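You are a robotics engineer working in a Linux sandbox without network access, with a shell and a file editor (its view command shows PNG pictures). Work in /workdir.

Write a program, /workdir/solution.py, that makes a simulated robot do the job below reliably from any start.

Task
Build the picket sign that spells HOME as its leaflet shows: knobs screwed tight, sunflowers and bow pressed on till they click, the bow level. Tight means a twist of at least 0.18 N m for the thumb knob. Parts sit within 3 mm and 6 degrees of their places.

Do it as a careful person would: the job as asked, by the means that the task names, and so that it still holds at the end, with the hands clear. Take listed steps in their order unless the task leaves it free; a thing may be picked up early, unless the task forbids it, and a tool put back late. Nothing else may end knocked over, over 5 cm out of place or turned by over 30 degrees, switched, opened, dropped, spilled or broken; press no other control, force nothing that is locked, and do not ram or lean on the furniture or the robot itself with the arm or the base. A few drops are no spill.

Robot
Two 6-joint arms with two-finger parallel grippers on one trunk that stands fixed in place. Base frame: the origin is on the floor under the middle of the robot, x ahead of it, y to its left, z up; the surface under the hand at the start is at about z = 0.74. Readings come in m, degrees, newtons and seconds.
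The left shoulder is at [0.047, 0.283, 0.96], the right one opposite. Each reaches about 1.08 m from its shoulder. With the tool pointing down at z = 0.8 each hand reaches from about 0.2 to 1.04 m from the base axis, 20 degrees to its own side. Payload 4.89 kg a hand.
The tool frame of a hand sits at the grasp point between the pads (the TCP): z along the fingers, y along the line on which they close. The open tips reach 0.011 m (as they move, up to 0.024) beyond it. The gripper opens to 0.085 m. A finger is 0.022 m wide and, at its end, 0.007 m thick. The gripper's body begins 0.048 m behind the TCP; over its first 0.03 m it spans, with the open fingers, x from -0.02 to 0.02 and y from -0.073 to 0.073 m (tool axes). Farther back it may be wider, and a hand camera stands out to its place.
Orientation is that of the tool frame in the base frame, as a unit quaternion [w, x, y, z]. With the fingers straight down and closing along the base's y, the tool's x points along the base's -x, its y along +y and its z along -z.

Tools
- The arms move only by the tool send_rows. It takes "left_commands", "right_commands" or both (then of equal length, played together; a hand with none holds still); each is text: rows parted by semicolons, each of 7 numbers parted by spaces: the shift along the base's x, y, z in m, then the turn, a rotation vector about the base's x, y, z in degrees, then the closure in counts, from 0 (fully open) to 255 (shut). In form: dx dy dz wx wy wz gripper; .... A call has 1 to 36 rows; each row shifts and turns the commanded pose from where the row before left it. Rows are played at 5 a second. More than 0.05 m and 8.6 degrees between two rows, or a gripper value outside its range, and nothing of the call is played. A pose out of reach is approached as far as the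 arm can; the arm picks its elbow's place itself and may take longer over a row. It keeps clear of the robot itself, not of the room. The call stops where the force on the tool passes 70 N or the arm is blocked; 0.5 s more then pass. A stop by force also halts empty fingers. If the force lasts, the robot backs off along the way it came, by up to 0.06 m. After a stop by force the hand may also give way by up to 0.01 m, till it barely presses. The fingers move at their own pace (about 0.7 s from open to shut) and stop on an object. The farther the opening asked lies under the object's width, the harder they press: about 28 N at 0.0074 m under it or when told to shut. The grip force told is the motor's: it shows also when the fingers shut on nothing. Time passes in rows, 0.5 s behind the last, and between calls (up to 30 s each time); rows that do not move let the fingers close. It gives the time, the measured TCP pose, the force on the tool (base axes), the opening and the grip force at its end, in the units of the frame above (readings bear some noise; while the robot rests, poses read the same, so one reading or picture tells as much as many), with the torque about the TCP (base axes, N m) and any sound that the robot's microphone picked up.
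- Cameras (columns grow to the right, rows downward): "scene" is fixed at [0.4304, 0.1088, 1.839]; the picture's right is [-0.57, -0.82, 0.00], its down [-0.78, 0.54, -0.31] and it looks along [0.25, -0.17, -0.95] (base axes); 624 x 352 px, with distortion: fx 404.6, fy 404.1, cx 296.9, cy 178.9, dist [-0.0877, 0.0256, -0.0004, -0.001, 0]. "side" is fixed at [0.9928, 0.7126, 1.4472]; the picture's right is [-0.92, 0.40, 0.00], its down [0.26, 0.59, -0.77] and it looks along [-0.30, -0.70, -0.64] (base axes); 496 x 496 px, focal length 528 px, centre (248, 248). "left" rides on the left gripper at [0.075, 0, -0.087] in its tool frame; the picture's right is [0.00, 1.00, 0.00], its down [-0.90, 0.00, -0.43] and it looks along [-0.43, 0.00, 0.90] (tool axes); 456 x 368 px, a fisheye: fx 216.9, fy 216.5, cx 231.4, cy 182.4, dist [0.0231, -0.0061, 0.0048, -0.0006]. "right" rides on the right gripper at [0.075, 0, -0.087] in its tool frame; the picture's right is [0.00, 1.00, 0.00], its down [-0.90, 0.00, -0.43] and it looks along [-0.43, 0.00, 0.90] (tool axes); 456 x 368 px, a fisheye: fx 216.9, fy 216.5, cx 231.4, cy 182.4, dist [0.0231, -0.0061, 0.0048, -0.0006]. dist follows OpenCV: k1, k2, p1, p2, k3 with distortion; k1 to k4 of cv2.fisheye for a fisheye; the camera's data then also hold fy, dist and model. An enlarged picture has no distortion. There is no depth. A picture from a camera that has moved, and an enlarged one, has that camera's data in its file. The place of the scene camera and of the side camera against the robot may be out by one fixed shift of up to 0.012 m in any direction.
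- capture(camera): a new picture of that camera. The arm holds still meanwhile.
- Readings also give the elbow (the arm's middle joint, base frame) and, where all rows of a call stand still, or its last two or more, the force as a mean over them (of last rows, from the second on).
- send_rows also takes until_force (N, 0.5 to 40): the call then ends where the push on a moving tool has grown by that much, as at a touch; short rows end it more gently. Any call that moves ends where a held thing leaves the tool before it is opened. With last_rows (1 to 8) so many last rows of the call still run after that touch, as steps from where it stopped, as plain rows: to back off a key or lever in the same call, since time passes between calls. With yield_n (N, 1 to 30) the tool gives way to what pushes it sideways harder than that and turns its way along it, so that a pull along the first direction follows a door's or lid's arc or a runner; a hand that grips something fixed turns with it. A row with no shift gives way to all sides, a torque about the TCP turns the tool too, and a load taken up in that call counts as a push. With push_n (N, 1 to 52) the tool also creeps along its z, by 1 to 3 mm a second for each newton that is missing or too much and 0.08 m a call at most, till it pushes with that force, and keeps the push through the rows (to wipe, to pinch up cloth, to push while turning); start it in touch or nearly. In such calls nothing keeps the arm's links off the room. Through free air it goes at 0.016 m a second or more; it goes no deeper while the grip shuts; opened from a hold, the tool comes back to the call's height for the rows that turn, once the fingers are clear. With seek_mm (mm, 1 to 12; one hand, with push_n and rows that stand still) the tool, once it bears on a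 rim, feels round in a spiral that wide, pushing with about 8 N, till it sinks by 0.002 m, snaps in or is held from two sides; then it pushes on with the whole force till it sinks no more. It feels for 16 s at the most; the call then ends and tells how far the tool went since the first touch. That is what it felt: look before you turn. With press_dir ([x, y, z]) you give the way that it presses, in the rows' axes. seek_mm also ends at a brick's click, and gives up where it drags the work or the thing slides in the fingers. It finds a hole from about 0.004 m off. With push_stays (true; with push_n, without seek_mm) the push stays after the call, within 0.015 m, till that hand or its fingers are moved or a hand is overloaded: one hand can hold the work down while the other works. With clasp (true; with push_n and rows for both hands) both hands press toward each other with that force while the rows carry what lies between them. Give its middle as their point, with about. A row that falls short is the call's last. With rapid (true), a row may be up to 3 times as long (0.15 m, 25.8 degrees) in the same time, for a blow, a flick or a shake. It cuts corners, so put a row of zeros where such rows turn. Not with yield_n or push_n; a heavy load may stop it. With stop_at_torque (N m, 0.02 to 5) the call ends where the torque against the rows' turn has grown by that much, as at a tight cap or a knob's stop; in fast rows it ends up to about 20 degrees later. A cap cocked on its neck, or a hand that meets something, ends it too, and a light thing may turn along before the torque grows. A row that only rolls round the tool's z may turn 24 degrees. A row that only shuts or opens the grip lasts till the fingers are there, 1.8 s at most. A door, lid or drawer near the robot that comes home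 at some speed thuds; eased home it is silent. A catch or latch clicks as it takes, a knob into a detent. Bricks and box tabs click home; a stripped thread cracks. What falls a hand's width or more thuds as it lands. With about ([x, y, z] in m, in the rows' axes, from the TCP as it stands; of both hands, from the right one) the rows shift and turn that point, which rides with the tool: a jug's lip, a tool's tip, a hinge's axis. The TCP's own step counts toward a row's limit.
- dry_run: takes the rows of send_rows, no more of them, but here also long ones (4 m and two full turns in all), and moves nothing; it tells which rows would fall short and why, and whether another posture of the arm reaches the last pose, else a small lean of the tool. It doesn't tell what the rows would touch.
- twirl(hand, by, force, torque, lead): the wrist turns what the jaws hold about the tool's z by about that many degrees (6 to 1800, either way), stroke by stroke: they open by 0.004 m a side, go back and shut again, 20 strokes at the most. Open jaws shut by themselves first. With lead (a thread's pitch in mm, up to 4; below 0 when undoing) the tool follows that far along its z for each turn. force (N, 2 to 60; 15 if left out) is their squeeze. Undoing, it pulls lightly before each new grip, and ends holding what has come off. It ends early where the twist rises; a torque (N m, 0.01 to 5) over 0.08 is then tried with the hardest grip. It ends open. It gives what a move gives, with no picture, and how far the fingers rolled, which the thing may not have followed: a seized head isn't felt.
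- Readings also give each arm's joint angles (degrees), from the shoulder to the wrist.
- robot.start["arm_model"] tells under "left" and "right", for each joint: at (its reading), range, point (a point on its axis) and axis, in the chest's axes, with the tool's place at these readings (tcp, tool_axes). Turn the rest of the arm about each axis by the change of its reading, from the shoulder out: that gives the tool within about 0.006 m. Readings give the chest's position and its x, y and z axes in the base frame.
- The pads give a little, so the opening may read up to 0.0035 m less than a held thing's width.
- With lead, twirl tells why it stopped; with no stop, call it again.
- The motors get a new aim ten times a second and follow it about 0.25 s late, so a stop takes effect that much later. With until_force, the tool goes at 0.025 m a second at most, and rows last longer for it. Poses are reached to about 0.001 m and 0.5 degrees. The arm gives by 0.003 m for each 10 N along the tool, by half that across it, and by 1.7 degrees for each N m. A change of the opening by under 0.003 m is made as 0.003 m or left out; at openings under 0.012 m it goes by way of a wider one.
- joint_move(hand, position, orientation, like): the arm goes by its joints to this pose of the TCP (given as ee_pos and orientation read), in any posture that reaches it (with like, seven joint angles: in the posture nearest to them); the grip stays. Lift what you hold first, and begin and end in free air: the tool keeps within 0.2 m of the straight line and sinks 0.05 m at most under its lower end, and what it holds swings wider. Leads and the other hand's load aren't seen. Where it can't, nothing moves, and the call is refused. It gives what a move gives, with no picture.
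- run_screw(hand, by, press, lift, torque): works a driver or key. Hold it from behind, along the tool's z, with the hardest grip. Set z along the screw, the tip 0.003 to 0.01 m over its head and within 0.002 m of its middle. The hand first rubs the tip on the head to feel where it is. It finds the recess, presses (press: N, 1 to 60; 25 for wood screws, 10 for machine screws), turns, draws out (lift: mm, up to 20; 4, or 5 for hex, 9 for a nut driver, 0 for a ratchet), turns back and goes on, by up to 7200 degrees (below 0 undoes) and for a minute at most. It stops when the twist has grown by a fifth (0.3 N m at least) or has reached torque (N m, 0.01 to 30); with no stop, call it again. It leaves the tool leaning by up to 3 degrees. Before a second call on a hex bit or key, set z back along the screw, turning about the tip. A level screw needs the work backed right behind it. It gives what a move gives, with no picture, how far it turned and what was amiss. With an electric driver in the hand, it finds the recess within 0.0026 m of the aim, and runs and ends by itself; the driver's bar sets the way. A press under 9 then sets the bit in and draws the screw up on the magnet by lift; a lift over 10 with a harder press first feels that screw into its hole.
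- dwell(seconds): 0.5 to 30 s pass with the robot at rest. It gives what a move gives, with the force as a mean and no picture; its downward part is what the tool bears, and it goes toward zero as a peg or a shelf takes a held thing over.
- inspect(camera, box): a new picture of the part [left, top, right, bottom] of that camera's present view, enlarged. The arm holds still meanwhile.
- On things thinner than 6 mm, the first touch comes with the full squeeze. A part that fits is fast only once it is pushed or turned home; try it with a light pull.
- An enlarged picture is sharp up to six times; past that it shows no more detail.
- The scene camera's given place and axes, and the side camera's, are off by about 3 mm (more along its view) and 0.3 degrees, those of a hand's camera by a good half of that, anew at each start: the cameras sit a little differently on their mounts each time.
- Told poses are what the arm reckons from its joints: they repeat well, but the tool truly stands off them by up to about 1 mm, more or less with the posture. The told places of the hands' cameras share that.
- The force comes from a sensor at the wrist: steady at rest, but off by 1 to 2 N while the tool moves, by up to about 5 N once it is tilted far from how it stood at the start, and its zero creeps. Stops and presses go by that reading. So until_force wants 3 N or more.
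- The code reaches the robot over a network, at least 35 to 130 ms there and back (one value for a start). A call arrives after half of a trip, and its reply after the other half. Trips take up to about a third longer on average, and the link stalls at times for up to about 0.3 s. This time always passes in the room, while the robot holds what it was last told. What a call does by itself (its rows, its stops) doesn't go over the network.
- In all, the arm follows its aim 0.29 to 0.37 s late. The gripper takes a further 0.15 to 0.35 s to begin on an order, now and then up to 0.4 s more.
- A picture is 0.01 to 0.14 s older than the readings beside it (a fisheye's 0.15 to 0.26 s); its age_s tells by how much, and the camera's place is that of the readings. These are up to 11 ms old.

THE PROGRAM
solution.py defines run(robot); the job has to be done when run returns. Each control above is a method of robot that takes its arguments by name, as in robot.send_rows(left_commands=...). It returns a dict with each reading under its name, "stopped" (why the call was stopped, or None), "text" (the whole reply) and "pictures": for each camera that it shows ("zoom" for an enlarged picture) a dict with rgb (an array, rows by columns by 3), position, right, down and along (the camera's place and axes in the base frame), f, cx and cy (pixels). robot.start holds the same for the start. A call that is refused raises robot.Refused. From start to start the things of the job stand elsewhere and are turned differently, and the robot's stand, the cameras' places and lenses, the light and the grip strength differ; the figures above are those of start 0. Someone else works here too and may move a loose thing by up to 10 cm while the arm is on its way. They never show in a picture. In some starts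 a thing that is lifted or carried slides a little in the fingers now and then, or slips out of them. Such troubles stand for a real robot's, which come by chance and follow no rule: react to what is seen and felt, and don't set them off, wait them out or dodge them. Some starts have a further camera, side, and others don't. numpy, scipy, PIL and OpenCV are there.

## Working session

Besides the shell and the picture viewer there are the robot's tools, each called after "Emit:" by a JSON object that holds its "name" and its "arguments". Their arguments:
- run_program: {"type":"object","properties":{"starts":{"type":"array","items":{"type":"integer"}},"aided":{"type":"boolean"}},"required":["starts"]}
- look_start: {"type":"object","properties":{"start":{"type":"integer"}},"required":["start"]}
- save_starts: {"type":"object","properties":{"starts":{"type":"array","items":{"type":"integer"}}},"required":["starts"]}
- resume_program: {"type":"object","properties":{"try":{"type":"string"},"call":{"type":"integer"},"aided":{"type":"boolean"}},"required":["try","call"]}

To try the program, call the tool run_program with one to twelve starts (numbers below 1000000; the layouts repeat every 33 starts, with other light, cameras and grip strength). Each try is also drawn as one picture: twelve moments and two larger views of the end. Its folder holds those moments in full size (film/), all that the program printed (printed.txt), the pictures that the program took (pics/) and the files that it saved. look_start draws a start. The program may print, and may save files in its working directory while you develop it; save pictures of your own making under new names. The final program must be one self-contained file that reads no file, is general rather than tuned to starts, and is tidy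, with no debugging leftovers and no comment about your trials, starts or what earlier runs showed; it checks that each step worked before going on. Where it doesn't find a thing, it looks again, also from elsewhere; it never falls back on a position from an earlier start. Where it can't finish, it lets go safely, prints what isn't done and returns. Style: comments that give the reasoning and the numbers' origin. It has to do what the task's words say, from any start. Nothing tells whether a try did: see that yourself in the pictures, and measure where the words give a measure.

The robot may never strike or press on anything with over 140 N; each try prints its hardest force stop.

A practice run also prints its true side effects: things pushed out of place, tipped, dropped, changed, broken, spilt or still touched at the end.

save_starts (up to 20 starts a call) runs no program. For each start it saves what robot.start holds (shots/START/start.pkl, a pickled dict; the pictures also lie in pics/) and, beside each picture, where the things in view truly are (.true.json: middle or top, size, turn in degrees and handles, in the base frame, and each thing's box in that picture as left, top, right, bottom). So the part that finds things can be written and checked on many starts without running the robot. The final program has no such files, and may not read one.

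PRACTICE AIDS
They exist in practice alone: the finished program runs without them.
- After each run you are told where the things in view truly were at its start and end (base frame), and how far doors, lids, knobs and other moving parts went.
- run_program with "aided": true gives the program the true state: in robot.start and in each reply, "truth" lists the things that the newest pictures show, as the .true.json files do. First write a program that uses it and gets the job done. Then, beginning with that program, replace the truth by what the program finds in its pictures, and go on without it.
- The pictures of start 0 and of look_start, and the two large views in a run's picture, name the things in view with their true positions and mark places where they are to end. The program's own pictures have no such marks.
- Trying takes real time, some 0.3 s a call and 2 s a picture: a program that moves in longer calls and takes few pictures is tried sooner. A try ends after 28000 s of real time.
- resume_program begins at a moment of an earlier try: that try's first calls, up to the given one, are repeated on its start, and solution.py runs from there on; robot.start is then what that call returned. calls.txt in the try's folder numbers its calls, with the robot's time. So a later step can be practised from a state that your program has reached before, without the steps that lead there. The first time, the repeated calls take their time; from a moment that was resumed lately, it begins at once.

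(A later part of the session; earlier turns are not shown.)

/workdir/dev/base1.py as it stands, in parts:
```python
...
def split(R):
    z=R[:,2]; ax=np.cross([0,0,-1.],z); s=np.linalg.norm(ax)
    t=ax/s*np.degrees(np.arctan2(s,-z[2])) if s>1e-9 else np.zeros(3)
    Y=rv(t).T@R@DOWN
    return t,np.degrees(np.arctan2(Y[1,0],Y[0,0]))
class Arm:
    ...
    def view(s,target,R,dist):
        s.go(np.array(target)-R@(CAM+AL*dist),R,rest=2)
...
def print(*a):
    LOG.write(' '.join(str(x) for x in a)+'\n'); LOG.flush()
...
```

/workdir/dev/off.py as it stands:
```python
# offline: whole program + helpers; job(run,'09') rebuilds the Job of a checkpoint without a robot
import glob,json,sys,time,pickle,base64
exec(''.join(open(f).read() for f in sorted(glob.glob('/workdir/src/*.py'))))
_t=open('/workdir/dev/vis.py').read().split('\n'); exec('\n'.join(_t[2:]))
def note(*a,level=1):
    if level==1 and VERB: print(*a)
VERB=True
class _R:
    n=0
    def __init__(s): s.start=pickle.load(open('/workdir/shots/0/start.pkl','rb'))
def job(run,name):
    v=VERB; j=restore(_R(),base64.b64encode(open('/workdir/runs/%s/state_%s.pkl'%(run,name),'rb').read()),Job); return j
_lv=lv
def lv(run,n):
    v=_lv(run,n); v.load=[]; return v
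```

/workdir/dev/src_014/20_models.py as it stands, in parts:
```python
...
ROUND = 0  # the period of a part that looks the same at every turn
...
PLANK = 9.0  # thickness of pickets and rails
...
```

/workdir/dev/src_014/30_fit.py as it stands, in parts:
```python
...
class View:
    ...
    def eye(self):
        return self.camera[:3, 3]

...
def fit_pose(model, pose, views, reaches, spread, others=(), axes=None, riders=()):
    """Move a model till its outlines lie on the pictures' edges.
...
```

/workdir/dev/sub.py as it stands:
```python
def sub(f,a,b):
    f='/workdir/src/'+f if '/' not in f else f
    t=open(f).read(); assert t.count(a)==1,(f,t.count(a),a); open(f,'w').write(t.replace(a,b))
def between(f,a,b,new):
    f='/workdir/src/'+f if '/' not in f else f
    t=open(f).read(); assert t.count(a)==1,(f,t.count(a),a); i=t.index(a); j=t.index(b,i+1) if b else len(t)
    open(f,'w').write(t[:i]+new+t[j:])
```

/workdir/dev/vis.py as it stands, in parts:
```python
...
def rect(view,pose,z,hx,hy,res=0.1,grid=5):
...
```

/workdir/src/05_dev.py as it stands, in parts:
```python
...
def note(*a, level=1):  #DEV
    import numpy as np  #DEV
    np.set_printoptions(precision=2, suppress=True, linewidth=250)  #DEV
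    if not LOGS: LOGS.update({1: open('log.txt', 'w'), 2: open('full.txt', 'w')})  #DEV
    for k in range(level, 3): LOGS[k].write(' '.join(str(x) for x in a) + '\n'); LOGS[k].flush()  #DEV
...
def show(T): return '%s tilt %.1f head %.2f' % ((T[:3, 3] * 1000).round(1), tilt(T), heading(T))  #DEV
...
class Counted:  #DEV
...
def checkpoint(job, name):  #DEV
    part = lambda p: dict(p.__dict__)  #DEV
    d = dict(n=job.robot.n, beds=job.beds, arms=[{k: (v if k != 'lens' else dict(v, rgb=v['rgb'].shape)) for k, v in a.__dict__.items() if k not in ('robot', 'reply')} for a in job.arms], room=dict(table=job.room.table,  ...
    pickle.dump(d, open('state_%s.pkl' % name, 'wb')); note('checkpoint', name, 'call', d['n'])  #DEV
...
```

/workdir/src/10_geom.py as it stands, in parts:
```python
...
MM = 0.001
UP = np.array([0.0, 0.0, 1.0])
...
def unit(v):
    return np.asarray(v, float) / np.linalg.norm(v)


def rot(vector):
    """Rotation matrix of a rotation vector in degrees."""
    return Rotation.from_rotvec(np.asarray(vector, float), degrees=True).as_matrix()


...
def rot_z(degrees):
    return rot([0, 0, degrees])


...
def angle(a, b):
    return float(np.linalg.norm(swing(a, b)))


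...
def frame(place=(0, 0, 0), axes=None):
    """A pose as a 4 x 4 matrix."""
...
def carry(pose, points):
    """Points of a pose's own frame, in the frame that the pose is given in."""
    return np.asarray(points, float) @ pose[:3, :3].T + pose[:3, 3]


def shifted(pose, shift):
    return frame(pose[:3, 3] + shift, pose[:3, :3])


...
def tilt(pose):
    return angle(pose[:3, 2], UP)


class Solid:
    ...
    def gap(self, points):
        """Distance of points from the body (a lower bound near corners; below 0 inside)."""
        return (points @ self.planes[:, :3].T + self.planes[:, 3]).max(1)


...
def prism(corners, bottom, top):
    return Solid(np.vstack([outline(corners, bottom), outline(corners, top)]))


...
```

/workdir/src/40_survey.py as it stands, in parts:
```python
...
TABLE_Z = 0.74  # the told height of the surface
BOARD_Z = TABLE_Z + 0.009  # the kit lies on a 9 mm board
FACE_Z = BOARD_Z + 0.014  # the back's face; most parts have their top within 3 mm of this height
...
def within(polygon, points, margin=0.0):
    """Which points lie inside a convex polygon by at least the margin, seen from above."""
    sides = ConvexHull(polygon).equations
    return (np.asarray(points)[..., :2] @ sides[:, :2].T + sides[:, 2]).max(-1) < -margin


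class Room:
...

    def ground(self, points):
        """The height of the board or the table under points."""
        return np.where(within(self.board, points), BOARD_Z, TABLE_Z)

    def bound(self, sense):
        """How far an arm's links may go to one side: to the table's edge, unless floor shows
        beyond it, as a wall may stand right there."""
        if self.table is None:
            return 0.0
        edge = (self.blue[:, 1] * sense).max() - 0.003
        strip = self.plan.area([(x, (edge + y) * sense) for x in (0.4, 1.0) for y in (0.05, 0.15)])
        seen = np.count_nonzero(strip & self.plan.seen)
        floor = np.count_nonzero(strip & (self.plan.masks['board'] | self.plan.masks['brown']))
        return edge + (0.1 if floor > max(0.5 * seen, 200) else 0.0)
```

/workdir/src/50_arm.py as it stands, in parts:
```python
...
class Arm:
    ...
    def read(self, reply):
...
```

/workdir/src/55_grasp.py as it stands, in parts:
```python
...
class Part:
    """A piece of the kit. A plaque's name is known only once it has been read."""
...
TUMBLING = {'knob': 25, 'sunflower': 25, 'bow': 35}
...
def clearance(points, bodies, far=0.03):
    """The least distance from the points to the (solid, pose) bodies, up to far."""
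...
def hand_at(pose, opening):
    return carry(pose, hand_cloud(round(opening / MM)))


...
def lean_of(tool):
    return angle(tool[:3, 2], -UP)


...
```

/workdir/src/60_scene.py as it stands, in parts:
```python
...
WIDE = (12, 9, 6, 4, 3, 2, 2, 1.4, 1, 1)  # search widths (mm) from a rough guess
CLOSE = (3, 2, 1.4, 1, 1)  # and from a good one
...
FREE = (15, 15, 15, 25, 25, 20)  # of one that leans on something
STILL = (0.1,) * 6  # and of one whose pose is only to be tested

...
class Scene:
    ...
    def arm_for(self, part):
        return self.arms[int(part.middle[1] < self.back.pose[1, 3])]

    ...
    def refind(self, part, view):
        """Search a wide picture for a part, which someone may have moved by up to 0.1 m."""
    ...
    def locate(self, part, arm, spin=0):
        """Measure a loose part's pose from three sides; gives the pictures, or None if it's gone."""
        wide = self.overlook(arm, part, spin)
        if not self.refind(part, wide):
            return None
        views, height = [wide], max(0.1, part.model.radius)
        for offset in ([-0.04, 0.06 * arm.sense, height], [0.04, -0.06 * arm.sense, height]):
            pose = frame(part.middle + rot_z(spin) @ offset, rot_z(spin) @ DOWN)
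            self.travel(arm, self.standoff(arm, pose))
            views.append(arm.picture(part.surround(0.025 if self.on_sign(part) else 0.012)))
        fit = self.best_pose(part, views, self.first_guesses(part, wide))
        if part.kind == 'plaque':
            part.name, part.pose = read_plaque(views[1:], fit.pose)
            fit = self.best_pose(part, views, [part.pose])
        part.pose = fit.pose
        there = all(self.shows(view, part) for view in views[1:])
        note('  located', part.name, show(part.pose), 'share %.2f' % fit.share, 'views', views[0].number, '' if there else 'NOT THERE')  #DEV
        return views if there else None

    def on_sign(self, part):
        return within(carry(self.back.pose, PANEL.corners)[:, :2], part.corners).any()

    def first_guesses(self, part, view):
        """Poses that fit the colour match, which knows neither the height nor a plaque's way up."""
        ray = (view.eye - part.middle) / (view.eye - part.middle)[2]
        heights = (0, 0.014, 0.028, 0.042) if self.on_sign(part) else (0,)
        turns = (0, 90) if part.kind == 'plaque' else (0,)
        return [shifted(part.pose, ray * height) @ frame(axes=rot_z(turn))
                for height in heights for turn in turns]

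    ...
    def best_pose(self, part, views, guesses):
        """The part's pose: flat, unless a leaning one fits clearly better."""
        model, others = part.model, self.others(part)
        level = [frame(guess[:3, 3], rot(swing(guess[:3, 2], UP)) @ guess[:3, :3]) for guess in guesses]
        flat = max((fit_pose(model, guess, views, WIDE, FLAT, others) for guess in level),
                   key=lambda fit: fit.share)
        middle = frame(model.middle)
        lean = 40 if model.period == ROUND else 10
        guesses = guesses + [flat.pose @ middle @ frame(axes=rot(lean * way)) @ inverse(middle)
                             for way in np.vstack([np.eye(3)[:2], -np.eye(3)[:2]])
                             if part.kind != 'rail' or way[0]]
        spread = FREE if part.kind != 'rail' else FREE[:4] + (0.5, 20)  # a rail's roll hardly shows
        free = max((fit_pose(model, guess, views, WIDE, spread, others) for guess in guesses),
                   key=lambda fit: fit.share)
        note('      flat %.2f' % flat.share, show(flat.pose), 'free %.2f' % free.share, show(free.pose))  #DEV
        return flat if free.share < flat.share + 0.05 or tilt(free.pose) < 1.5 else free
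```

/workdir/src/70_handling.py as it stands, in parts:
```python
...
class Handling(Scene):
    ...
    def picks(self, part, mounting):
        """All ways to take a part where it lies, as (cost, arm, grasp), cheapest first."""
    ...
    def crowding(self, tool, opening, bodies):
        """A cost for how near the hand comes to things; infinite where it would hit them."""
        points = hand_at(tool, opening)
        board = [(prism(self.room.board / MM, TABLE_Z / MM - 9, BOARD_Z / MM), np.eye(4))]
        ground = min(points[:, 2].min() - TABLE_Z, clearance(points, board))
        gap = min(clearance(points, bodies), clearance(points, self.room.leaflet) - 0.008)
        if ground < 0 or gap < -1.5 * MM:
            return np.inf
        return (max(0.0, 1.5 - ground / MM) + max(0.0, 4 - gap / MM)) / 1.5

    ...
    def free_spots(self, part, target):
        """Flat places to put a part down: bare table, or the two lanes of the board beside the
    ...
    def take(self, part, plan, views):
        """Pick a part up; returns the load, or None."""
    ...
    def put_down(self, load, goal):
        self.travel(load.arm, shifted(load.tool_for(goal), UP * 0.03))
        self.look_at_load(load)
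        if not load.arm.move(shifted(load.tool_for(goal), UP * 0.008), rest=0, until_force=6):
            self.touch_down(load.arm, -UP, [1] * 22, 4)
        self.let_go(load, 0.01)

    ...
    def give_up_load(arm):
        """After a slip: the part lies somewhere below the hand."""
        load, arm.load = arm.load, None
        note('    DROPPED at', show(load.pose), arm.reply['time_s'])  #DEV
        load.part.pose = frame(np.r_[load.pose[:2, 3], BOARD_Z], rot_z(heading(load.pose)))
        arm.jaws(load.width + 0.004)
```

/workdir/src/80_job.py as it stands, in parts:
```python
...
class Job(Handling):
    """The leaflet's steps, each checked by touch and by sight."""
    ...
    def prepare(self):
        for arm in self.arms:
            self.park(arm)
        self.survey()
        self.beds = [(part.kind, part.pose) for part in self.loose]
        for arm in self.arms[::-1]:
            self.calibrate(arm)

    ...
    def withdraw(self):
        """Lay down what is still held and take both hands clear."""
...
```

View /workdir/m.png

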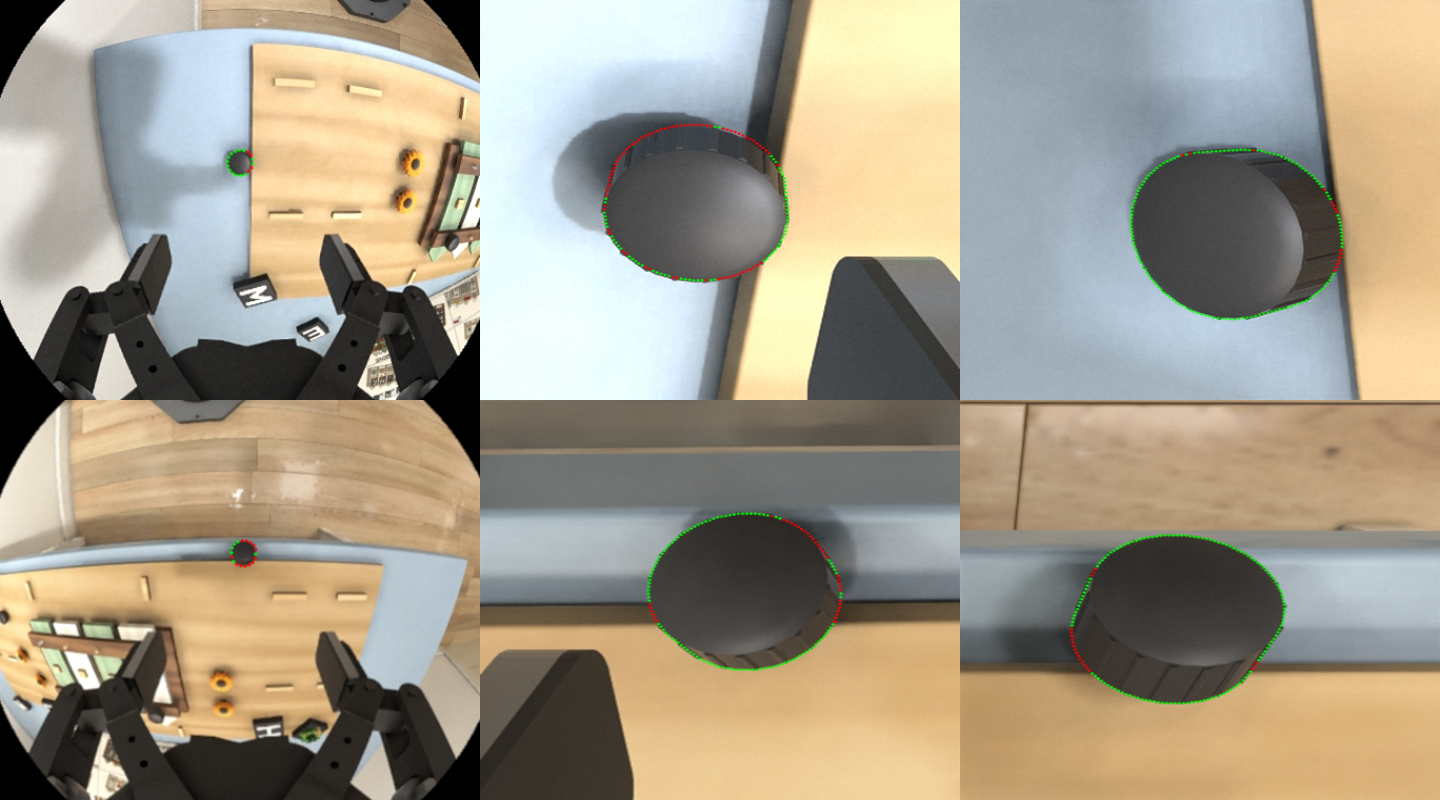

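```bash
cd /workdir; cat > /tmp/e.py <<'EOF'
exec(open('/workdir/dev/sub.py').read())
between('40_survey.py',"    def ground(self, points):","    def bound(",'''    @functools.cached_property
    def slab(self):
        return prism(self.board / MM, TABLE_Z / MM - 9, BOARD_Z / MM)

    def over_ground(self, points):
        """The least distance of the points from the table and the board; below 0 inside them."""
        return min(points[:, 2].min() - TABLE_Z, self.slab.gap(points).min())

    def heights_near(self, point):
        """What a small thing at this place may stand on: table, board or, at its rim, either."""
        return [height for height, there in ((TABLE_Z, not within(self.board, point, 0.012)),
                                             (BOARD_Z, within(self.board, point, -0.008))) if there]

''')
sub('70_handling.py',"""        board = [(prism(self.room.board / MM, TABLE_Z / MM - 9, BOARD_Z / MM), np.eye(4))]
        ground = min(points[:, 2].min() - TABLE_Z, clearance(points, board))
""","""        ground = self.room.over_ground(points)
""")
sub('60_scene.py',"""        fit = self.best_pose(part, views, self.first_guesses(part, wide))
        if part.kind == 'plaque':""","""        fit = (self.tumbled_pose(part, views) if part.kind in TUMBLING
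               else self.best_pose(part, views, self.first_guesses(part, wide)))
        if part.kind == 'plaque':""")
sub('60_scene.py',"""        lean = 40 if model.period == ROUND else 10
""","")
sub('60_scene.py',"rot(lean * way)","rot(10 * way)")
open('/workdir/src/60_scene.py','a').write('''
    def tumbled_pose(self, part, views):
        """The pose of a small part, which may lie any way up.

        Its shadow is as large as itself, so the searches are narrow ones, and start from many
        poses in which the part rests on what is under it.
        """
        model, others = part.model, self.others(part)
        ray = (views[0].eye - part.middle) / (views[0].eye - part.middle)[2]
        grounds = self.room.heights_near(part.middle)
        if self.on_sign(part):
            grounds += [FACE_Z + layers * PLANK * MM for layers in range(4)]

        def resting(middle, axes, ground):
            height = ground - ((model.corners - model.middle) @ axes[2]).min()
            return frame(middle + ray * (height - middle[2]), axes) @ frame(-model.middle)

        def merit(fit):
            sunk = -self.room.over_ground(carry(fit.pose, model.corners)) / MM
            return fit.share - 0.03 * max(0.0, sunk - 1.5) - 0.05 * (tilt(fit.pose) > 1.5)

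        upright = max((fit_pose(model, resting(part.middle, part.pose[:3, :3], ground), views, WIDE[2:],
                                UPRIGHT, others) for ground in grounds), key=merit)
        middle = carry(upright.pose, model.middle)
        ground = min(grounds, key=lambda ground: abs(ground - upright.pose[2, 3]))
        if model.period == ROUND:
            turns = [rot_z(turn)[0] * lean for lean, step in ((25, 90), (55, 45), (90, 45), (165, 90))
                     for turn in range(0, 360, step)]
        else:
            turns = [(pitch, roll, 0) for pitch in (-15, 0, 15) for roll in range(-135, 181, 45)]
        fits = [fit_pose(model, resting(middle, upright.pose[:3, :3] @ rot([0, turn[1], 0])
                                        @ rot([turn[0], 0, 0]) if model.period else rot(turn), ground),
                         views, (5, 4, 3, 2, 2), LEANING, others) for turn in turns]
        fits = [fit_pose(model, fit.pose, views, CLOSE, LEANING, others)
                for fit in sorted(fits, key=merit)[-6:]]
        note('      upright %.2f' % merit(upright), show(upright.pose), 'others', ['%.2f@%.0f' % (merit(f), tilt(f.pose)) for f in sorted(fits, key=merit)[::-1]])  #DEV
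        return max([upright] + fits, key=merit)
''')
sub('60_scene.py',"STILL = (0.1,) * 6  # and of one","""UPRIGHT = (8, 8, 1, 0.2, 0.2, 20)  # of a small one whose height is known
LEANING = (5, 5, 5, 15, 15, 15)  # of a small one whose lean is roughly known
STILL = (0.1,) * 6  # and of one""")
sub('05_dev.py',"room=dict(table=job.room.table","room=dict(table=job.room.table")
EOF
python3 /tmp/e.py
cat > dev/x_flip.py <<'EOF'

def run(robot):
    robot = Counted(robot)
    job = Job(robot); job.prepare(); checkpoint(job, '00')
    todo = []
    for kind, seq in (('bow', [(85,), (85,), (85,)]), ('knob', [(50,), (85, 85)]), ('sunflower', [(60,), (90, 85)])):
        parts = [p for p in job.loose if p.kind == kind]
        parts.sort(key=lambda p: -p.middle[1])
        if kind == 'bow': todo.append((parts[0], (85, 85, 85)))
        else: todo += [(parts[0], seq[0]), (parts[-1], seq[1])]
    for part, flips in todo:
        note('PART', part.kind, flips)
        for flip in flips + (None,):
            views = job.locate(part, job.arm_for(part))
            if not views or flip is None: break
            others = job.others(part)
            spots = job.free_spots(part, part.pose)
            spots = [s for s in spots if s[2, 3] > 0.745 and clearance(s[None, :3, 3], others, 0.1) > 0.04] or spots
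            spot = spots[0]
            def goals(grasp):
                spun = rot_z(grasp.spin); out = []
                if part.kind == 'bow' and grasp.width < 0.02: return out
                now = tilt(part.pose)
                for sign in (1, -1):
                    for h in range(0, 360, 30):
                        tool = part.pose @ grasp.tool
                        axes = rot_z(h) @ rot(tool[:3, 1] * sign * flip) @ part.pose[:3, :3]
                        pose = frame(spot[:3, 3], axes)
                        if part.kind != 'bow' and tilt(pose) < min(now + flip, 360 - now - flip) - 15: continue
                        if part.kind == 'bow' and abs(tilt(pose) - min(total + flip, 360 - total - flip)) > 30: continue
                        pose = shifted(pose, (spot[:3, 3] - carry(pose, part.model.middle)) * [1, 1, 0])
                        low = min(carry(pose, part.model.corners)[:, 2].min(), hand_at(pose @ grasp.tool, grasp.width)[:, 2].min() - 1.5 * MM)
                        out.append((0, shifted(pose, UP * (spot[2, 3] - low))))
                return out
            total = tilt(part.pose)
            plan = job.plan(part, job.picks(part, False), goals)
            if plan.cost == np.inf: note('NO PLAN'); break
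            note('FLIP', flip, plan.arm.side, plan.grasp.name, plan.grasp.pitch, 'cost %.1f' % plan.cost, 'leans', lean_of(part.pose @ plan.grasp.tool), lean_of(plan.goal @ plan.grasp.tool), show(plan.goal))
            try:
                load = job.take(part, plan, views)
                if load: job.put_down(load, plan.goal); note('   left at', show(part.pose))
            except Dropped: job.give_up_load(plan.arm)
    job.withdraw()
EOF
python3 build.py dev/x_flip.py
cat > /tmp/a.py <<'EOF'
exec(open('/workdir/dev/off.py').read())
import re
def cases(pat):
  for f in sorted(glob.glob('/workdir/runs/%s/log.txt'%pat)):
    run=f.split('/')[3]; step=0
    for l in open(f):
        if l.startswith('STEP'): step=int(l.split()[1])
        m=re.match(r'\s+located (knob|sunflower|bow) \[(.*?)\] tilt (\S+) head (\S+) share (\S+) views (\d+)',l)
        if m: yield run,step,m.group(1),np.array(m.group(2).split(),float)*MM,float(m.group(3)),float(m.group(5)),int(m.group(6))
def again(run,step,kind,pos,n):
    j=job(run,'%02d'%step); views=[lv(run,n+i) for i in range(3)]
    if not j.beds: j.room.board=j.room.board-0.003*np.sign(j.room.board-j.room.board.mean(0))
    p=min((q for q in j.loose if q.kind==kind),key=lambda q:np.linalg.norm(q.middle-pos)); p.pose=frame(pos)
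    j.refind(p,views[0]); return j,p,views
if __name__=='__main__':
  for run,step,kind,pos,t,share,n in cases(sys.argv[1]):
    VERB=False; j,p,views=again(run,step,kind,pos,n); VERB=True
    t0=time.time(); print(run,step,kind,n,'old',pos*1000,t,share); f=j.tumbled_pose(p,views); print('      ->',show(f.pose),'%.2f  %.1fs'%(f.share,time.time()-t0))
EOF
cp /tmp/a.py dev/tumb.py; python3 dev/tumb.py '015_start[48]' | cut -c1-200
```

```text
2220 lines
015_start4 6 knob 96 old [550.2 211.9 748.6] 0.1 0.67
      upright 0.66 [550.22 211.88 748.61] tilt 0.05 head 4.21 others ['0.63@176', '0.63@4', '0.63@176', '0.63@176', '0.63@176', '0.62@4']
      -> [550.22 211.88 748.61] tilt 0.05 head 4.21 0.66  1.7s
015_start4 7 knob 108 old [557.  255.9 749. ] 0.1 0.7
      upright 0.70 [557.04 255.89 748.96] tilt 0.05 head 4.72 others ['0.66@174', '0.65@175', '0.65@6', '0.65@175', '0.65@5', '0.65@5']
      -> [557.04 255.89 748.96] tilt 0.05 head 4.72 0.70  1.7s
015_start4 8 knob 120 old [ 624.9 -175.3  749.4] 0.1 0.76
      upright 0.76 [ 624.87 -175.25  749.4 ] tilt 0.05 head -1.56 others ['0.71@2', '0.71@2', '0.70@178', '0.70@2', '0.70@178', '0.70@178']
      -> [ 624.87 -175.25  749.4 ] tilt 0.05 head -1.56 0.76  1.8s
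015_start4 9 knob 132 old [ 523.  -150.2  749.1] 0.0 0.84
      upright 0.84 [ 522.97 -150.21  749.07] tilt 0.03 head 6.28 others ['0.84@1', '0.84@1', '0.84@1', '0.78@179', '0.78@179', '0.78@179']
      -> [ 522.97 -150.21  749.07] tilt 0.03 head 6.28 0.84  1.8s
015_start4 10 sunflower 144 old [755.1 244.8 748.8] 0.0 0.69
      upright 0.70 [755.16 244.86 748.85] tilt 0.03 head -8.62 others ['0.67@3', '0.67@3', '0.67@3', '0.67@3', '0.66@3', '0.65@3']
      -> [755.16 244.86 748.85] tilt 0.03 head -8.62 0.70  2.7s
015_start4 11 sunflower 156 old [696.2 253.  748.2] 0.0 0.7
      upright 0.70 [696.15 252.89 748.36] tilt 0.02 head -3.61 others ['0.67@3', '0.67@3', '0.67@3', '0.67@3', '0.66@3', '0.66@3']
      -> [696.15 252.89 748.36] tilt 0.02 head -3.61 0.70  2.5s
015_start4 12 sunflower 168 old [ 755.4 -175.2  749. ] 0.1 0.83
      upright 0.84 [ 755.34 -175.18  749.05] tilt 0.06 head -2.06 others ['0.80@2', '0.80@2', '0.80@2', '0.80@2', '0.80@2', '0.79@2']
      -> [ 755.34 -175.18  749.05] tilt 0.06 head -2.06 0.84  2.9s
015_start4 13 sunflower 180 old [ 690.3 -175.3  749.3] 0.0 0.78
      upright 0.78 [ 690.28 -175.26  749.32] tilt 0.03 head -7.25 others ['0.73@2', '0.73@2', '0.72@2', '0.72@2', '0.72@2', '0.72@2']
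      -> [ 690.28 -175.26  749.32] tilt 0.03 head -7.25 0.78  2.6s
015_start4 18 bow 249 old [890.3 265.5 741.4] 0.1 0.48
      upright 0.49 [890.29 265.54 741.28] tilt 0.07 head 169.40 others ['0.77@91', '0.77@91', '0.77@91', '0.77@91', '0.62@89', '0.62@89']
      -> [884.2  266.68 748.15] tilt 90.72 head 27.84 0.82  1.8s
015_start4 18 bow 256 old [705.8 247.5 750.7] 0.0 0.47
      upright 0.47 [705.9  247.57 750.47] tilt 0.05 head 178.29 others ['0.70@89', '0.70@89', '0.70@89', '0.70@89', '0.56@97', '0.55@94']
      -> [699.69 247.98 757.07] tilt 88.83 head 149.21 0.75  1.7s
015_start4 18 bow 274 old [699.   64.7 779.4] 10.1 0.7
      upright 0.46 [695.51  59.9  793.88] tilt 0.02 head 0.76 others ['0.77@98', '0.77@98', '0.77@98', '0.77@98', '0.63@81', '0.61@86']
      -> [689.48  59.37 802.66] tilt 97.97 head 126.99 0.82  2.8s
015_start4 18 bow 277 old [694.2  60.5 796.8] 14.0 0.59
      upright 0.44 [694.64  60.34 793.14] tilt 0.03 head 4.45 others ['0.79@93', '0.79@93', '0.79@93', '0.77@104', '0.68@87', '0.67@75']
      -> [689.68  59.3  802.  ] tilt 93.07 head 109.11 0.84  2.7s
015_start4 18 bow 292 old [695.1  61.  796.9] 13.1 0.57
      upright 0.48 [696.64  60.91 793.78] tilt 0.06 head 1.69 others ['0.76@93', '0.76@93', '0.76@93', '0.76@103', '0.75@103', '0.66@87']
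      -> [691.16  60.21 801.95] tilt 92.66 head 107.89 0.81  2.7s
015_start4 18 bow 304 old [700.2  73.8 800.6] 36.0 0.57
      upright 0.40 [696.05  74.58 795.5 ] tilt 0.09 head 0.64 others ['0.78@59', '0.78@59', '0.78@59', '0.77@59', '0.70@121', '0.70@121']
      -> [692.59  73.37 801.83] tilt 58.92 head 0.71 0.83  2.5s
015_start4 18 bow 326 old [693.5  72.3 799.4] 55.3 0.8
      upright 0.61 [707.24  64.03 763.05] tilt 0.00 head 1.01 others ['0.94@147', '0.93@42', '0.69@111', '0.59@138', '0.57@45', '0.48@100']
      -> [710.08  68.27 777.56] tilt 146.50 head -171.80 0.99  1.7s
015_start4 18 bow 333 old [706.7 247.5 749. ] 0.1 0.69
      upright 0.70 [706.69 247.47 749.02] tilt 0.07 head 179.15 others ['0.71@1', '0.70@1', '0.70@1', '0.65@178', '0.65@178', '0.64@178']
      -> [706.86 247.44 749.  ] tilt 1.42 head 179.03 0.71  1.5s
015_start8 6 knob 90 old [720.4 157.  749.5] 0.0 0.76
      upright 0.76 [720.4  156.97 749.5 ] tilt 0.04 head 2.00 others ['0.71@3', '0.71@177', '0.70@177', '0.70@177', '0.70@3', '0.70@177']
      -> [720.4  156.97 749.5 ] tilt 0.04 head 2.00 0.76  1.3s
015_start8 7 knob 102 old [612.4 177.5 747.4] 49.1 0.78
      upright 0.63 [604.71 177.47 743.19] tilt 0.07 head 3.88 others ['0.73@49', '0.73@49', '0.73@49', '0.72@49', '0.72@49', '0.70@131']
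      -> [612.44 177.47 747.43] tilt 49.09 head -27.86 0.78  1.3s
015_start8 7 knob 109 old [717.2 114.9 749.5] 0.0 0.79
      upright 0.79 [717.17 114.86 749.54] tilt 0.01 head 7.37 others ['0.80@0', '0.80@1', '0.79@0', '0.79@0', '0.74@179', '0.73@180']
      -> [717.21 114.84 749.51] tilt 0.24 head -3.09 0.80  1.4s
015_start8 8 knob 121 old [ 698.1 -307.2  749.3] 0.0 0.81
      upright 0.81 [ 698.14 -307.17  749.28] tilt 0.03 head -2.90 others ['0.82@1', '0.81@1', '0.77@179', '0.76@2', '0.76@178', '0.76@178']
      -> [ 698.07 -307.38  749.35] tilt 1.25 head 9.12 0.82  1.5s
015_start8 9 knob 133 old [ 617.  -309.1  749.4] 0.0 0.79
      upright 0.81 [ 617.01 -309.1   749.43] tilt 0.02 head -4.35 others ['0.80@1', '0.80@1', '0.79@1', '0.75@179', '0.75@178', '0.74@179']
      -> [ 617.01 -309.1   749.43] tilt 0.02 head -4.35 0.81  1.5s
015_start8 10 sunflower 145 old [854.9 145.2 748.5] 0.1 0.77
      upright 0.77 [854.89 145.21 748.6 ] tilt 0.05 head -1.23 others ['0.75@4', '0.75@4', '0.75@4', '0.75@4', '0.75@4', '0.74@4']
      -> [854.89 145.21 748.6 ] tilt 0.05 head -1.23 0.77  2.9s
015_start8 11 sunflower 157 old [789.4 145.  749.9] 0.1 0.79
      upright 0.79 [789.37 145.01 749.91] tilt 0.05 head -4.85 others ['0.78@4', '0.77@4', '0.77@4', '0.76@4', '0.76@4', '0.76@4']
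      -> [789.37 145.01 749.91] tilt 0.05 head -4.85 0.79  2.9s
015_start8 12 sunflower 169 old [ 857.2 -278.3  739.4] 0.0 0.57
      upright 0.84 [ 855.29 -274.79  749.05] tilt 0.04 head 0.54 others ['0.80@2', '0.79@2', '0.78@2', '0.78@2', '0.78@2', '0.48@19']
      -> [ 855.29 -274.79  749.05] tilt 0.04 head 0.54 0.84  3.1s
015_start8 12 sunflower 172 old [ 792.1 -302.7  739.5] 0.1 0.56
      upright 0.86 [ 790.16 -299.18  749.05] tilt 0.04 head 0.17 others ['0.86@1', '0.82@2', '0.81@2', '0.81@2', '0.81@2', '0.81@2']
      -> [ 790.56 -299.17  748.99] tilt 1.34 head -2.79 0.86  3.0s
015_start8 12 sunflower 175 old [ 855.2 -274.8  749.2] 0.0 0.85
      upright 0.84 [ 855.23 -274.75  749.16] tilt 0.03 head -8.75 others ['0.87@1', '0.87@1', '0.87@1', '0.86@1', '0.85@1', '0.85@1']
      -> [ 855.43 -274.75  749.17] tilt 0.80 head 5.30 0.87  2.9s
015_start8 13 sunflower 187 old [ 796.7 -311.1  732. ] 22.0 0.58
      upright 0.83 [ 790.14 -298.93  749.21] tilt 0.02 head -8.13 others ['0.83@1', '0.83@1', '0.82@0', '0.82@1', '0.81@1', '0.74@6']
      -> [ 790.25 -298.76  749.15] tilt 0.65 head -9.70 0.83  3.0s
015_start8 13 sunflower 190 old [ 792.3 -302.8  739.4] 0.1 0.52
      upright 0.85 [ 790.22 -299.12  749.13] tilt 0.04 head -0.98 others ['0.86@1', '0.85@1', '0.85@1', '0.84@1', '0.80@2', '0.79@2']
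      -> [ 790.6  -299.08  749.08] tilt 1.26 head -2.02 0.86  3.1s
015_start8 13 sunflower 193 old [ 790.4 -299.4  748. ] 0.0 0.67
      upright 0.85 [ 789.83 -299.26  749.49] tilt 0.03 head 3.41 others ['0.86@1', '0.86@1', '0.85@1', '0.85@1', '0.85@1', '0.50@31']
      -> [ 790.06 -299.04  749.45] tilt 1.14 head 2.56 0.86  3.0s
015_start8 18 bow 262 old [1035.3  202.6  740.7] 0.2 0.85
      upright 0.85 [1035.31  202.61  740.63] tilt 0.17 head 150.02 others ['0.86@1', '0.86@1', '0.86@1', '0.86@1', '0.86@1', '0.86@1']
      -> [1035.21  202.57  740.74] tilt 1.04 head 149.45 0.86  2.1s
015_start8 18 bow 269 old [790.8 153.  749.4] 0.1 0.76
      upright 0.76 [790.83 153.05 749.37] tilt 0.10 head 152.82 others ['0.77@1', '0.77@1', '0.77@1', '0.77@1', '0.77@1', '0.77@1']
      -> [790.88 152.92 749.31] tilt 0.96 head 152.61 0.77  2.2s
```

Emit:
{"name": "run_program", "arguments": {"starts": [7]}}

```text
start 7: the program ran to its end; ended at 612 s after 328 calls; force stops 0; side effects: none; picture: runs/016_start7/film.png
truly, at the start (base frame, m): sign back middle [0.65, -0.015, 0.769], turned -90.0 degrees; white picket middle [0.596, 0.37, 0.765], turned -90.0 degrees; green picket middle [0.596, 0.285, 0.765], turned -90.0 degrees; white picket middle [0.596, -0.315, 0.765], turned -90.0 degrees; green picket middle [0.596, -0.4, 0.765], turned -90.0 degrees; cross rail middle [0.497, -0.015, 0.761], turned -90.0 degrees; cross rail middle [0.8, -0.015, 0.761], turned -90.0 degrees; letter h plaque middle [0.77, 0.285, 0.757], turned -90.0 degrees; wreath plaque middle [0.77, 0.37, 0.765], turned -90.0 degrees; letter m plaque middle [0.889, -0.268, 0.748], turned 39.0 degrees; letter e plaque middle [0.809, -0.438, 0.757], turned -147.0 degrees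; thumb knob middle [0.641, 0.228, 0.758], turned 59.0 degrees; sunflower button middle [0.634, 0.171, 0.759], turned 132.0 degrees; thumb knob middle [0.575, 0.195, 0.758], turned -90.0 degrees; sunflower button middle [0.704, 0.221, 0.759], turned -176.0 degrees; thumb knob middle [0.474, -0.229, 0.758], turned 136.0 degrees
truly, at the end (base frame, m): sign back middle [0.65, -0.015, 0.769], turned -90.0 degrees; white picket middle [0.597, 0.37, 0.765], turned -90.0 degrees; green picket middle [0.597, 0.285, 0.765], turned -90.0 degrees; white picket middle [0.597, -0.315, 0.765], turned -90.0 degrees; green picket middle [0.597, -0.4, 0.765], turned -90.0 degrees; cross rail middle [0.497, -0.015, 0.761], turned -90.0 degrees; cross rail middle [0.8, -0.015, 0.761], turned -90.0 degrees; letter h plaque middle [0.77, 0.285, 0.757], turned -90.0 degrees; wreath plaque middle [0.77, 0.37, 0.765], turned -90.0 degrees; letter m plaque middle [0.889, -0.268, 0.748], turned 39.0 degrees; letter e plaque middle [0.809, -0.438, 0.757], turned -147.0 degrees; thumb knob middle [0.501, 0.186, 0.758], turned 52.0 degrees; sunflower button middle [0.634, 0.171, 0.759], turned 132.0 degrees; thumb knob middle [0.575, 0.195, 0.758], turned -90.0 degrees; sunflower button middle [0.701, 0.224, 0.763], turned 175.0 degrees; thumb knob middle [0.474, -0.229, 0.758], turned 136.0 degrees
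```

```bash
cd /workdir; grep -vE "shows|stock|refit|refind|hanger|calibr|in hand" runs/016_start7/log.txt | cut -c1-210
```

```text
checkpoint 00 call 54
PART bow (85, 85, 85)
      upright 0.77 [819.8 210.6 749. ] tilt 0.0 head 138.83 others ['0.77@1', '0.77@1', '0.77@1', '0.76@1', '0.76@1', '0.76@1']
  located bow [819.8 210.6 749. ] tilt 0.0 head 138.83 share 0.77 views 24 
FLIP 85 left (180, 46, 0) -30 cost 8.2 leans 30.008323858363443 54.99167944424604 [818.5 213.6 760.8] tilt 85.0 head 78.98
    gripped 0.0459 hold [ 5.4 -0.2 27. ] tilt 150.3 head 0.15
   left at [818.6 213.6 757.9] tilt 84.9 head 76.24
      upright 0.30 [818.4 206.2 748.1] tilt 0.0 head 78.47 others ['0.72@88', '0.71@88', '0.60@92', '0.60@92', '0.59@92', '0.43@73']
  located bow [819.5 211.4 755.1] tilt 87.5 head 5.27 share 0.77 views 31 
FLIP 85 left (180, 46, 0) -120 cost 8.5 leans 34.1355967934677 53.28011333929839 [778.2 195.2 772.9] tilt 166.7 head -96.30
    gripped 0.0459 hold [ 5.6 -0.1 15. ] tilt 59.9 head 179.18
   left at [778.3 195.3 770.4] tilt 166.7 head -96.44
      upright 0.76 [774.3 192.3 749.9] tilt 0.1 head 78.38 others ['0.77@0', '0.77@0', '0.77@0', '0.76@0', '0.67@180', '0.67@180']
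  located bow [774.3 192.3 749.9] tilt 0.4 head 78.34 share 0.77 views 38 
FLIP 85 left (0, 46, 0) -30 cost 8.2 leans 30.19845458574312 54.80457075980433 [775.8 188.9 761. ] tilt 84.8 head 74.19
    MOVED
      upright 0.76 [704.3 151.4 749.2] tilt 0.1 head 67.38 others ['0.77@1', '0.77@1', '0.77@1', '0.77@1', '0.77@1', '0.69@179']
  located bow [704.2 151.5 749.1] tilt 1.2 head 67.67 share 0.77 views 43 NOT THERE
PART knob (50,)
      upright 0.70 [640.8 227.6 749.1] tilt 0.0 head 6.53 others ['0.69@0', '0.69@0', '0.65@180', '0.64@180', '0.64@180', '0.64@180']
  located knob [640.8 227.6 749.1] tilt 0.0 head 6.53 share 0.70 views 46 
FLIP 50 left (60, 27.2, 0) -20 cost 3.6 leans 20.006638405476988 29.993362034240416 [503.6 189.1 756. ] tilt 50.0 head -9.64
    gripped 0.0267 hold [ 4.8  0.6 29.6] tilt 159.7 head -119.11
   left at [503.4 189.  756.5] tilt 50.0 head -9.78
      upright 0.77 [500.9 185.7 750. ] tilt 0.0 head 2.37 others ['0.77@1', '0.77@1', '0.77@1', '0.77@1', '0.73@179', '0.73@179']
  located knob [501.  185.6 750. ] tilt 0.8 head -1.91 share 0.77 views 53 
PART knob (85, 85)
      upright 0.76 [ 556. -260.  749.] tilt 0.0 head -3.71 others ['0.73@2', '0.72@2', '0.72@2', '0.71@2', '0.71@178', '0.71@178']
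  located knob [ 556. -260.  749.] tilt 0.0 head -3.71 share 0.76 views 56 
FLIP 85 right (270, 27.2, 0) -30 cost 8.3 leans 30.038855049738068 54.961164976457354 [ 566.3 -216.1  762.1] tilt 85.0 head -0.00
    gripped 0.0264 hold [ 7.3  0.3 29.8] tilt 149.9 head 91.13
   left at [ 566.7 -216.3  763.2] tilt 84.9 head -0.16
      upright 0.37 [ 565.6 -227.7  751.7] tilt 0.0 head 7.80 others ['0.71@91', '0.48@51', '0.48@50', '0.48@51', '0.47@51', '0.44@110']
  located knob [ 565.5 -215.6  763.2] tilt 91.1 head 0.67 share 0.76 views 63 
FLIP 85 right (0, 27.2, 0) -130 cost 7.9 leans 38.93327777926157 46.06672222073844 [ 566.3 -224.4  773.4] tilt 176.1 head 90.84
    gripped 0.0264 hold [ 8.4  0.  10.8] tilt 50.6 head 0.74
   left at [ 566.5 -224.1  772.7] tilt 176.1 head 90.92
      upright 0.69 [ 566.8 -225.1  745.9] tilt 0.1 head -4.09 others ['0.69@177', '0.68@177', '0.68@177', '0.68@177', '0.65@3', '0.63@3']
  located knob [ 566.8 -225.1  745.9] tilt 0.1 head -4.09 share 0.74 views 70 
PART sunflower (60,)
      upright 0.82 [703.8 220.7 749.2] tilt 0.0 head -0.24 others ['0.80@2', '0.79@3', '0.79@3', '0.78@2', '0.78@3', '0.77@2']
  located sunflower [703.8 220.7 749.2] tilt 0.0 head -0.24 share 0.82 views 73 
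FLIP 60 left (0, 37, 0) -30 cost 4.4 leans 30.03997772057535 29.960035217557323 [694.3 221.8 757.5] tilt 60.0 head -0.04
    gripped 0.0369 hold [ 9.1  0.1 31.1] tilt 150.0 head -179.70
   left at [694.5 222.  759.4] tilt 59.7 head -0.51
      upright 0.34 [703.4 223.4 748.7] tilt 0.0 head -3.71 others ['0.80@48', '0.80@48', '0.79@48', '0.79@48', '0.40@93', '0.31@69']
  located sunflower [693.3 222.9 755.7] tilt 47.8 head 3.78 share 0.85 views 80 
PART sunflower (90, 85)
      upright 0.85 [ 705.2 -225.   749.1] tilt 0.0 head -6.59 others ['0.85@0', '0.85@0', '0.84@0', '0.84@0', '0.84@0', '0.47@177']
  located sunflower [ 705.2 -225.   749.1] tilt 0.0 head -6.59 share 0.85 views 83 
FLIP 90 right (0, 37, 0) -40 cost 8.5 leans 40.011473193533675 49.98852697742432 [ 707.3 -220.   767.5] tilt 90.0 head -14.85
    gripped 0.0369 hold [ 9.8 -0.1 27. ] tilt 140.4 head 178.85
   left at [ 707.4 -220.1  767.4] tilt 89.8 head 8.89
      upright 0.87 [ 697.  -213.3  749. ] tilt 0.0 head -5.43 others ['0.88@1', '0.88@1', '0.88@1', '0.87@1', '0.86@1', '0.51@179']
  located sunflower [ 697.2 -213.2  749. ] tilt 0.9 head -7.79 share 0.88 views 90 
FLIP 85 right (0, 37, 0) 40 cost 7.8 leans 39.12700900228256 45.873223939161306 [ 716.3 -214.8  766.4] tilt 85.9 head 88.48
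    gripped 0.0363 hold [-9.8  0.4 26.1] tilt 140.0 head 179.88
   left at [ 716.8 -215.   765.9] tilt 85.9 head 91.32
      upright 0.47 [ 711.7 -217.7  747.9] tilt 0.0 head 5.46 others ['0.75@49', '0.75@49', '0.74@49', '0.74@49', '0.73@49', '0.44@49']
  located sunflower [ 717.2 -208.5  755.8] tilt 49.0 head 0.55 share 0.80 views 97 
```

```bash
cd /workdir; cat > /tmp/a.py <<'EOF'
exec(open('/workdir/dev/off.py').read())
def g(n): return cv2.resize(lv('016_start7',n).rgb.astype(np.uint8)[:,:,::-1],(300,260),interpolation=cv2.INTER_AREA)
ns=[25,26,32,33,39,40, 44,45,54,55,64,65, 71,72,81,82,91,92, 98,99,57,58,74,75]
cv2.imwrite('/workdir/m.png',np.vstack([np.hstack([cv2.putText(g(n),str(n),(5,20),0,.7,(255,0,255),2) for n in ns[i:i+6]]) for i in range(0,24,6)]))
EOF
python3 /tmp/a.py
```

```text
(no output)
```

View /workdir/m.png

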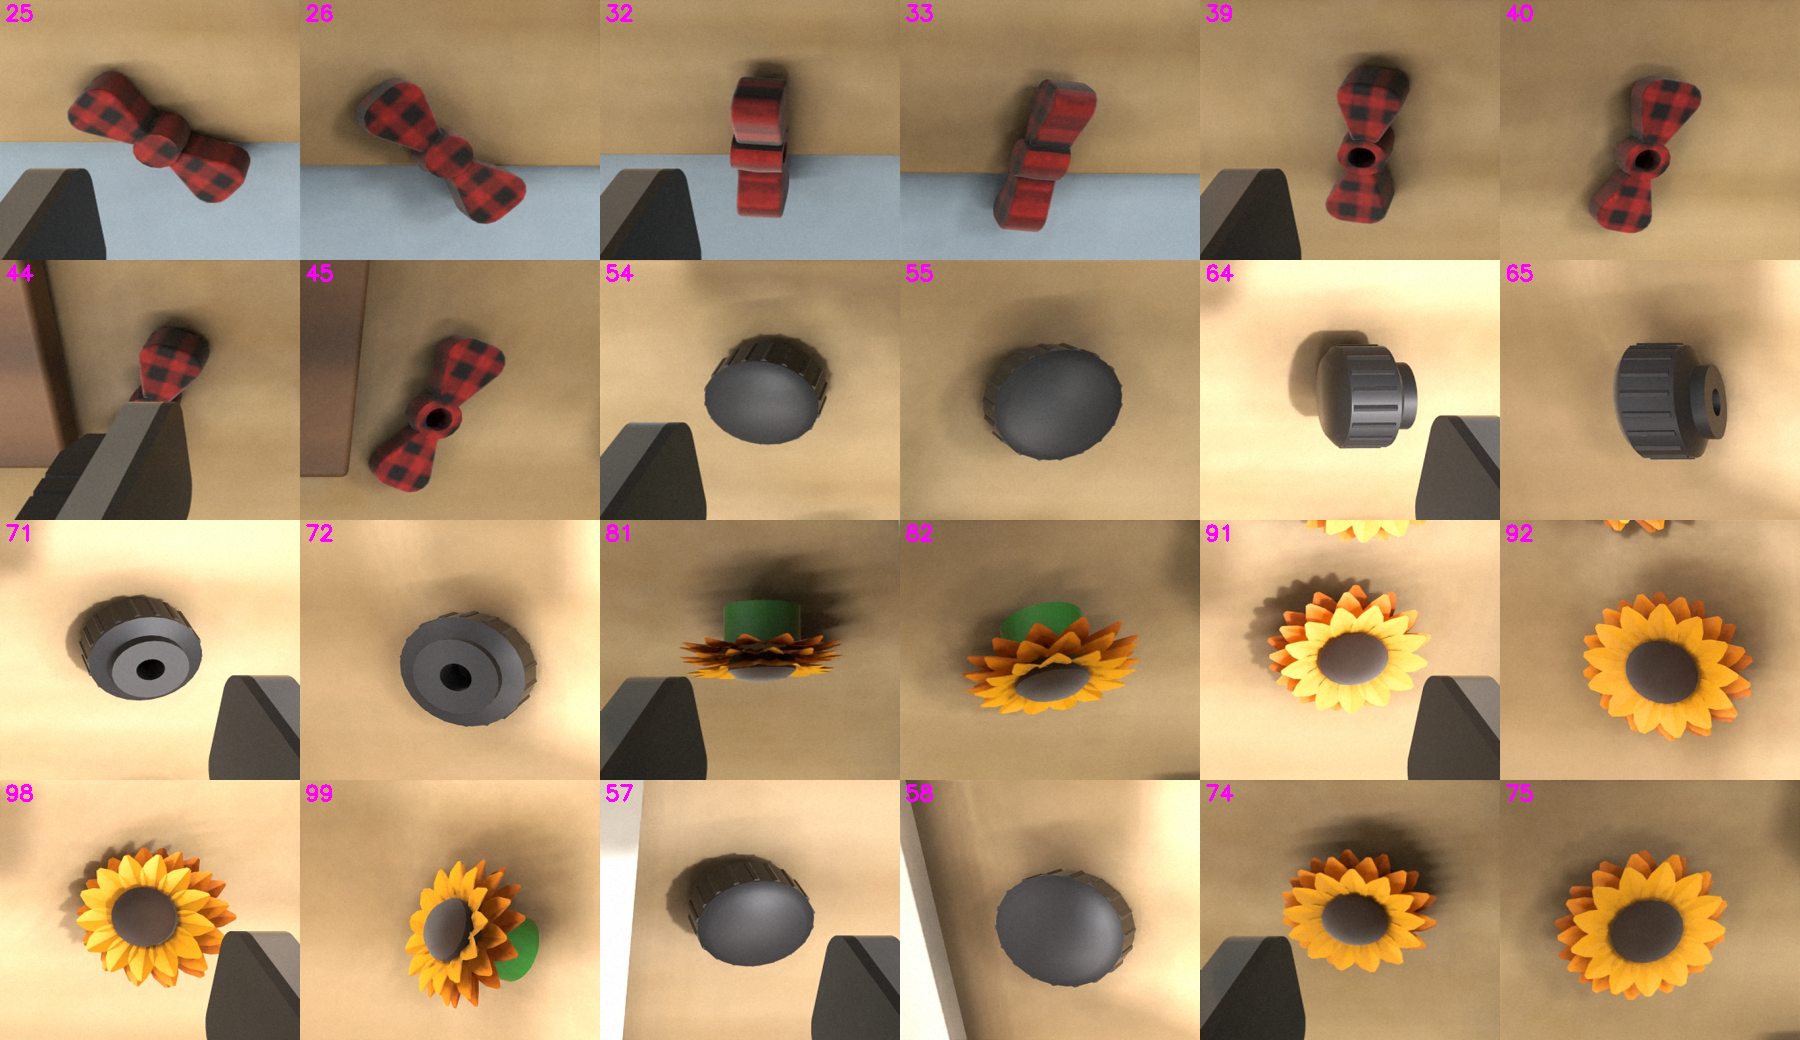

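```bash
cd /workdir; cat > /tmp/a.py <<'EOF'
exec(open('/workdir/dev/off.py').read())
R='016_start7'; j=job(R,'00')
def fitit(kind,n,pos,axes=None):
    views=[lv(R,n+i) for i in range(3)]
    p=Part(kind,frame(np.array(pos)*MM)); j.loose=[p]; j.refind(p,views[0]); f=j.tumbled_pose(p,views); return f,views
ims=[]
def prof(view,pose,plane,h=18,res=0.06):
    # picture rectified in a plane through the part's axis facing the camera
    z=pose[:3,2]; e=view.eye-pose[:3,3]; u=unit(np.cross(z,e)) if plane is None else pose[:3,plane]
    T=frame(pose[:3,3]+z*0.009,np.c_[z,u,np.cross(z,u)])
    print(angle(z,e))
    return rect(view,T,0,14,h,res,grid=2)
f,v=fitit('knob',63,(565,-220,749)); ims+= [prof(v[1],f.pose,None),prof(v[2],f.pose,None)]
f,v=fitit('sunflower',80,(700,222,749)); ims+= [prof(v[1],f.pose,None)]
f,v=fitit('bow',31,(819,210,749)); b=[prof(v[1],f.pose,1,27),prof(v[2],f.pose,1,27)]
cv2.imwrite('/workdir/m.png',np.vstack([np.hstack(ims)[:,:1800],np.hstack(b)[:,:1800]]))
EOF
python3 /tmp/a.py
```

```text
    refind [(0.8, [-90.0, -10.0], 0.0)]
      upright 0.85 [ 474.24 -229.89  748.82] tilt 0.01 head -0.75 others ['0.83@169', '0.83@171', '0.83@172', '0.82@178', '0.81@6', '0.79@11']
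17.441395397361486
23.765135060143358
    refind [(0.87, [-67.0, -52.0], 0.0)]
      upright 0.41 [634.92 170.58 748.88] tilt 0.00 head 3.85 others ['0.60@34', '0.58@39', '0.56@29', '0.56@28', '0.55@44', '0.53@42']
32.59906829571246
    refind [(0.62, [-4.0, -4.0], 80.0)]
      upright 0.30 [818.43 206.21 748.27] tilt 0.03 head 78.44 others ['0.71@88', '0.71@88', '0.60@92', '0.60@92', '0.60@92', '0.43@74']
97.35517669063783
67.16637423721706
```

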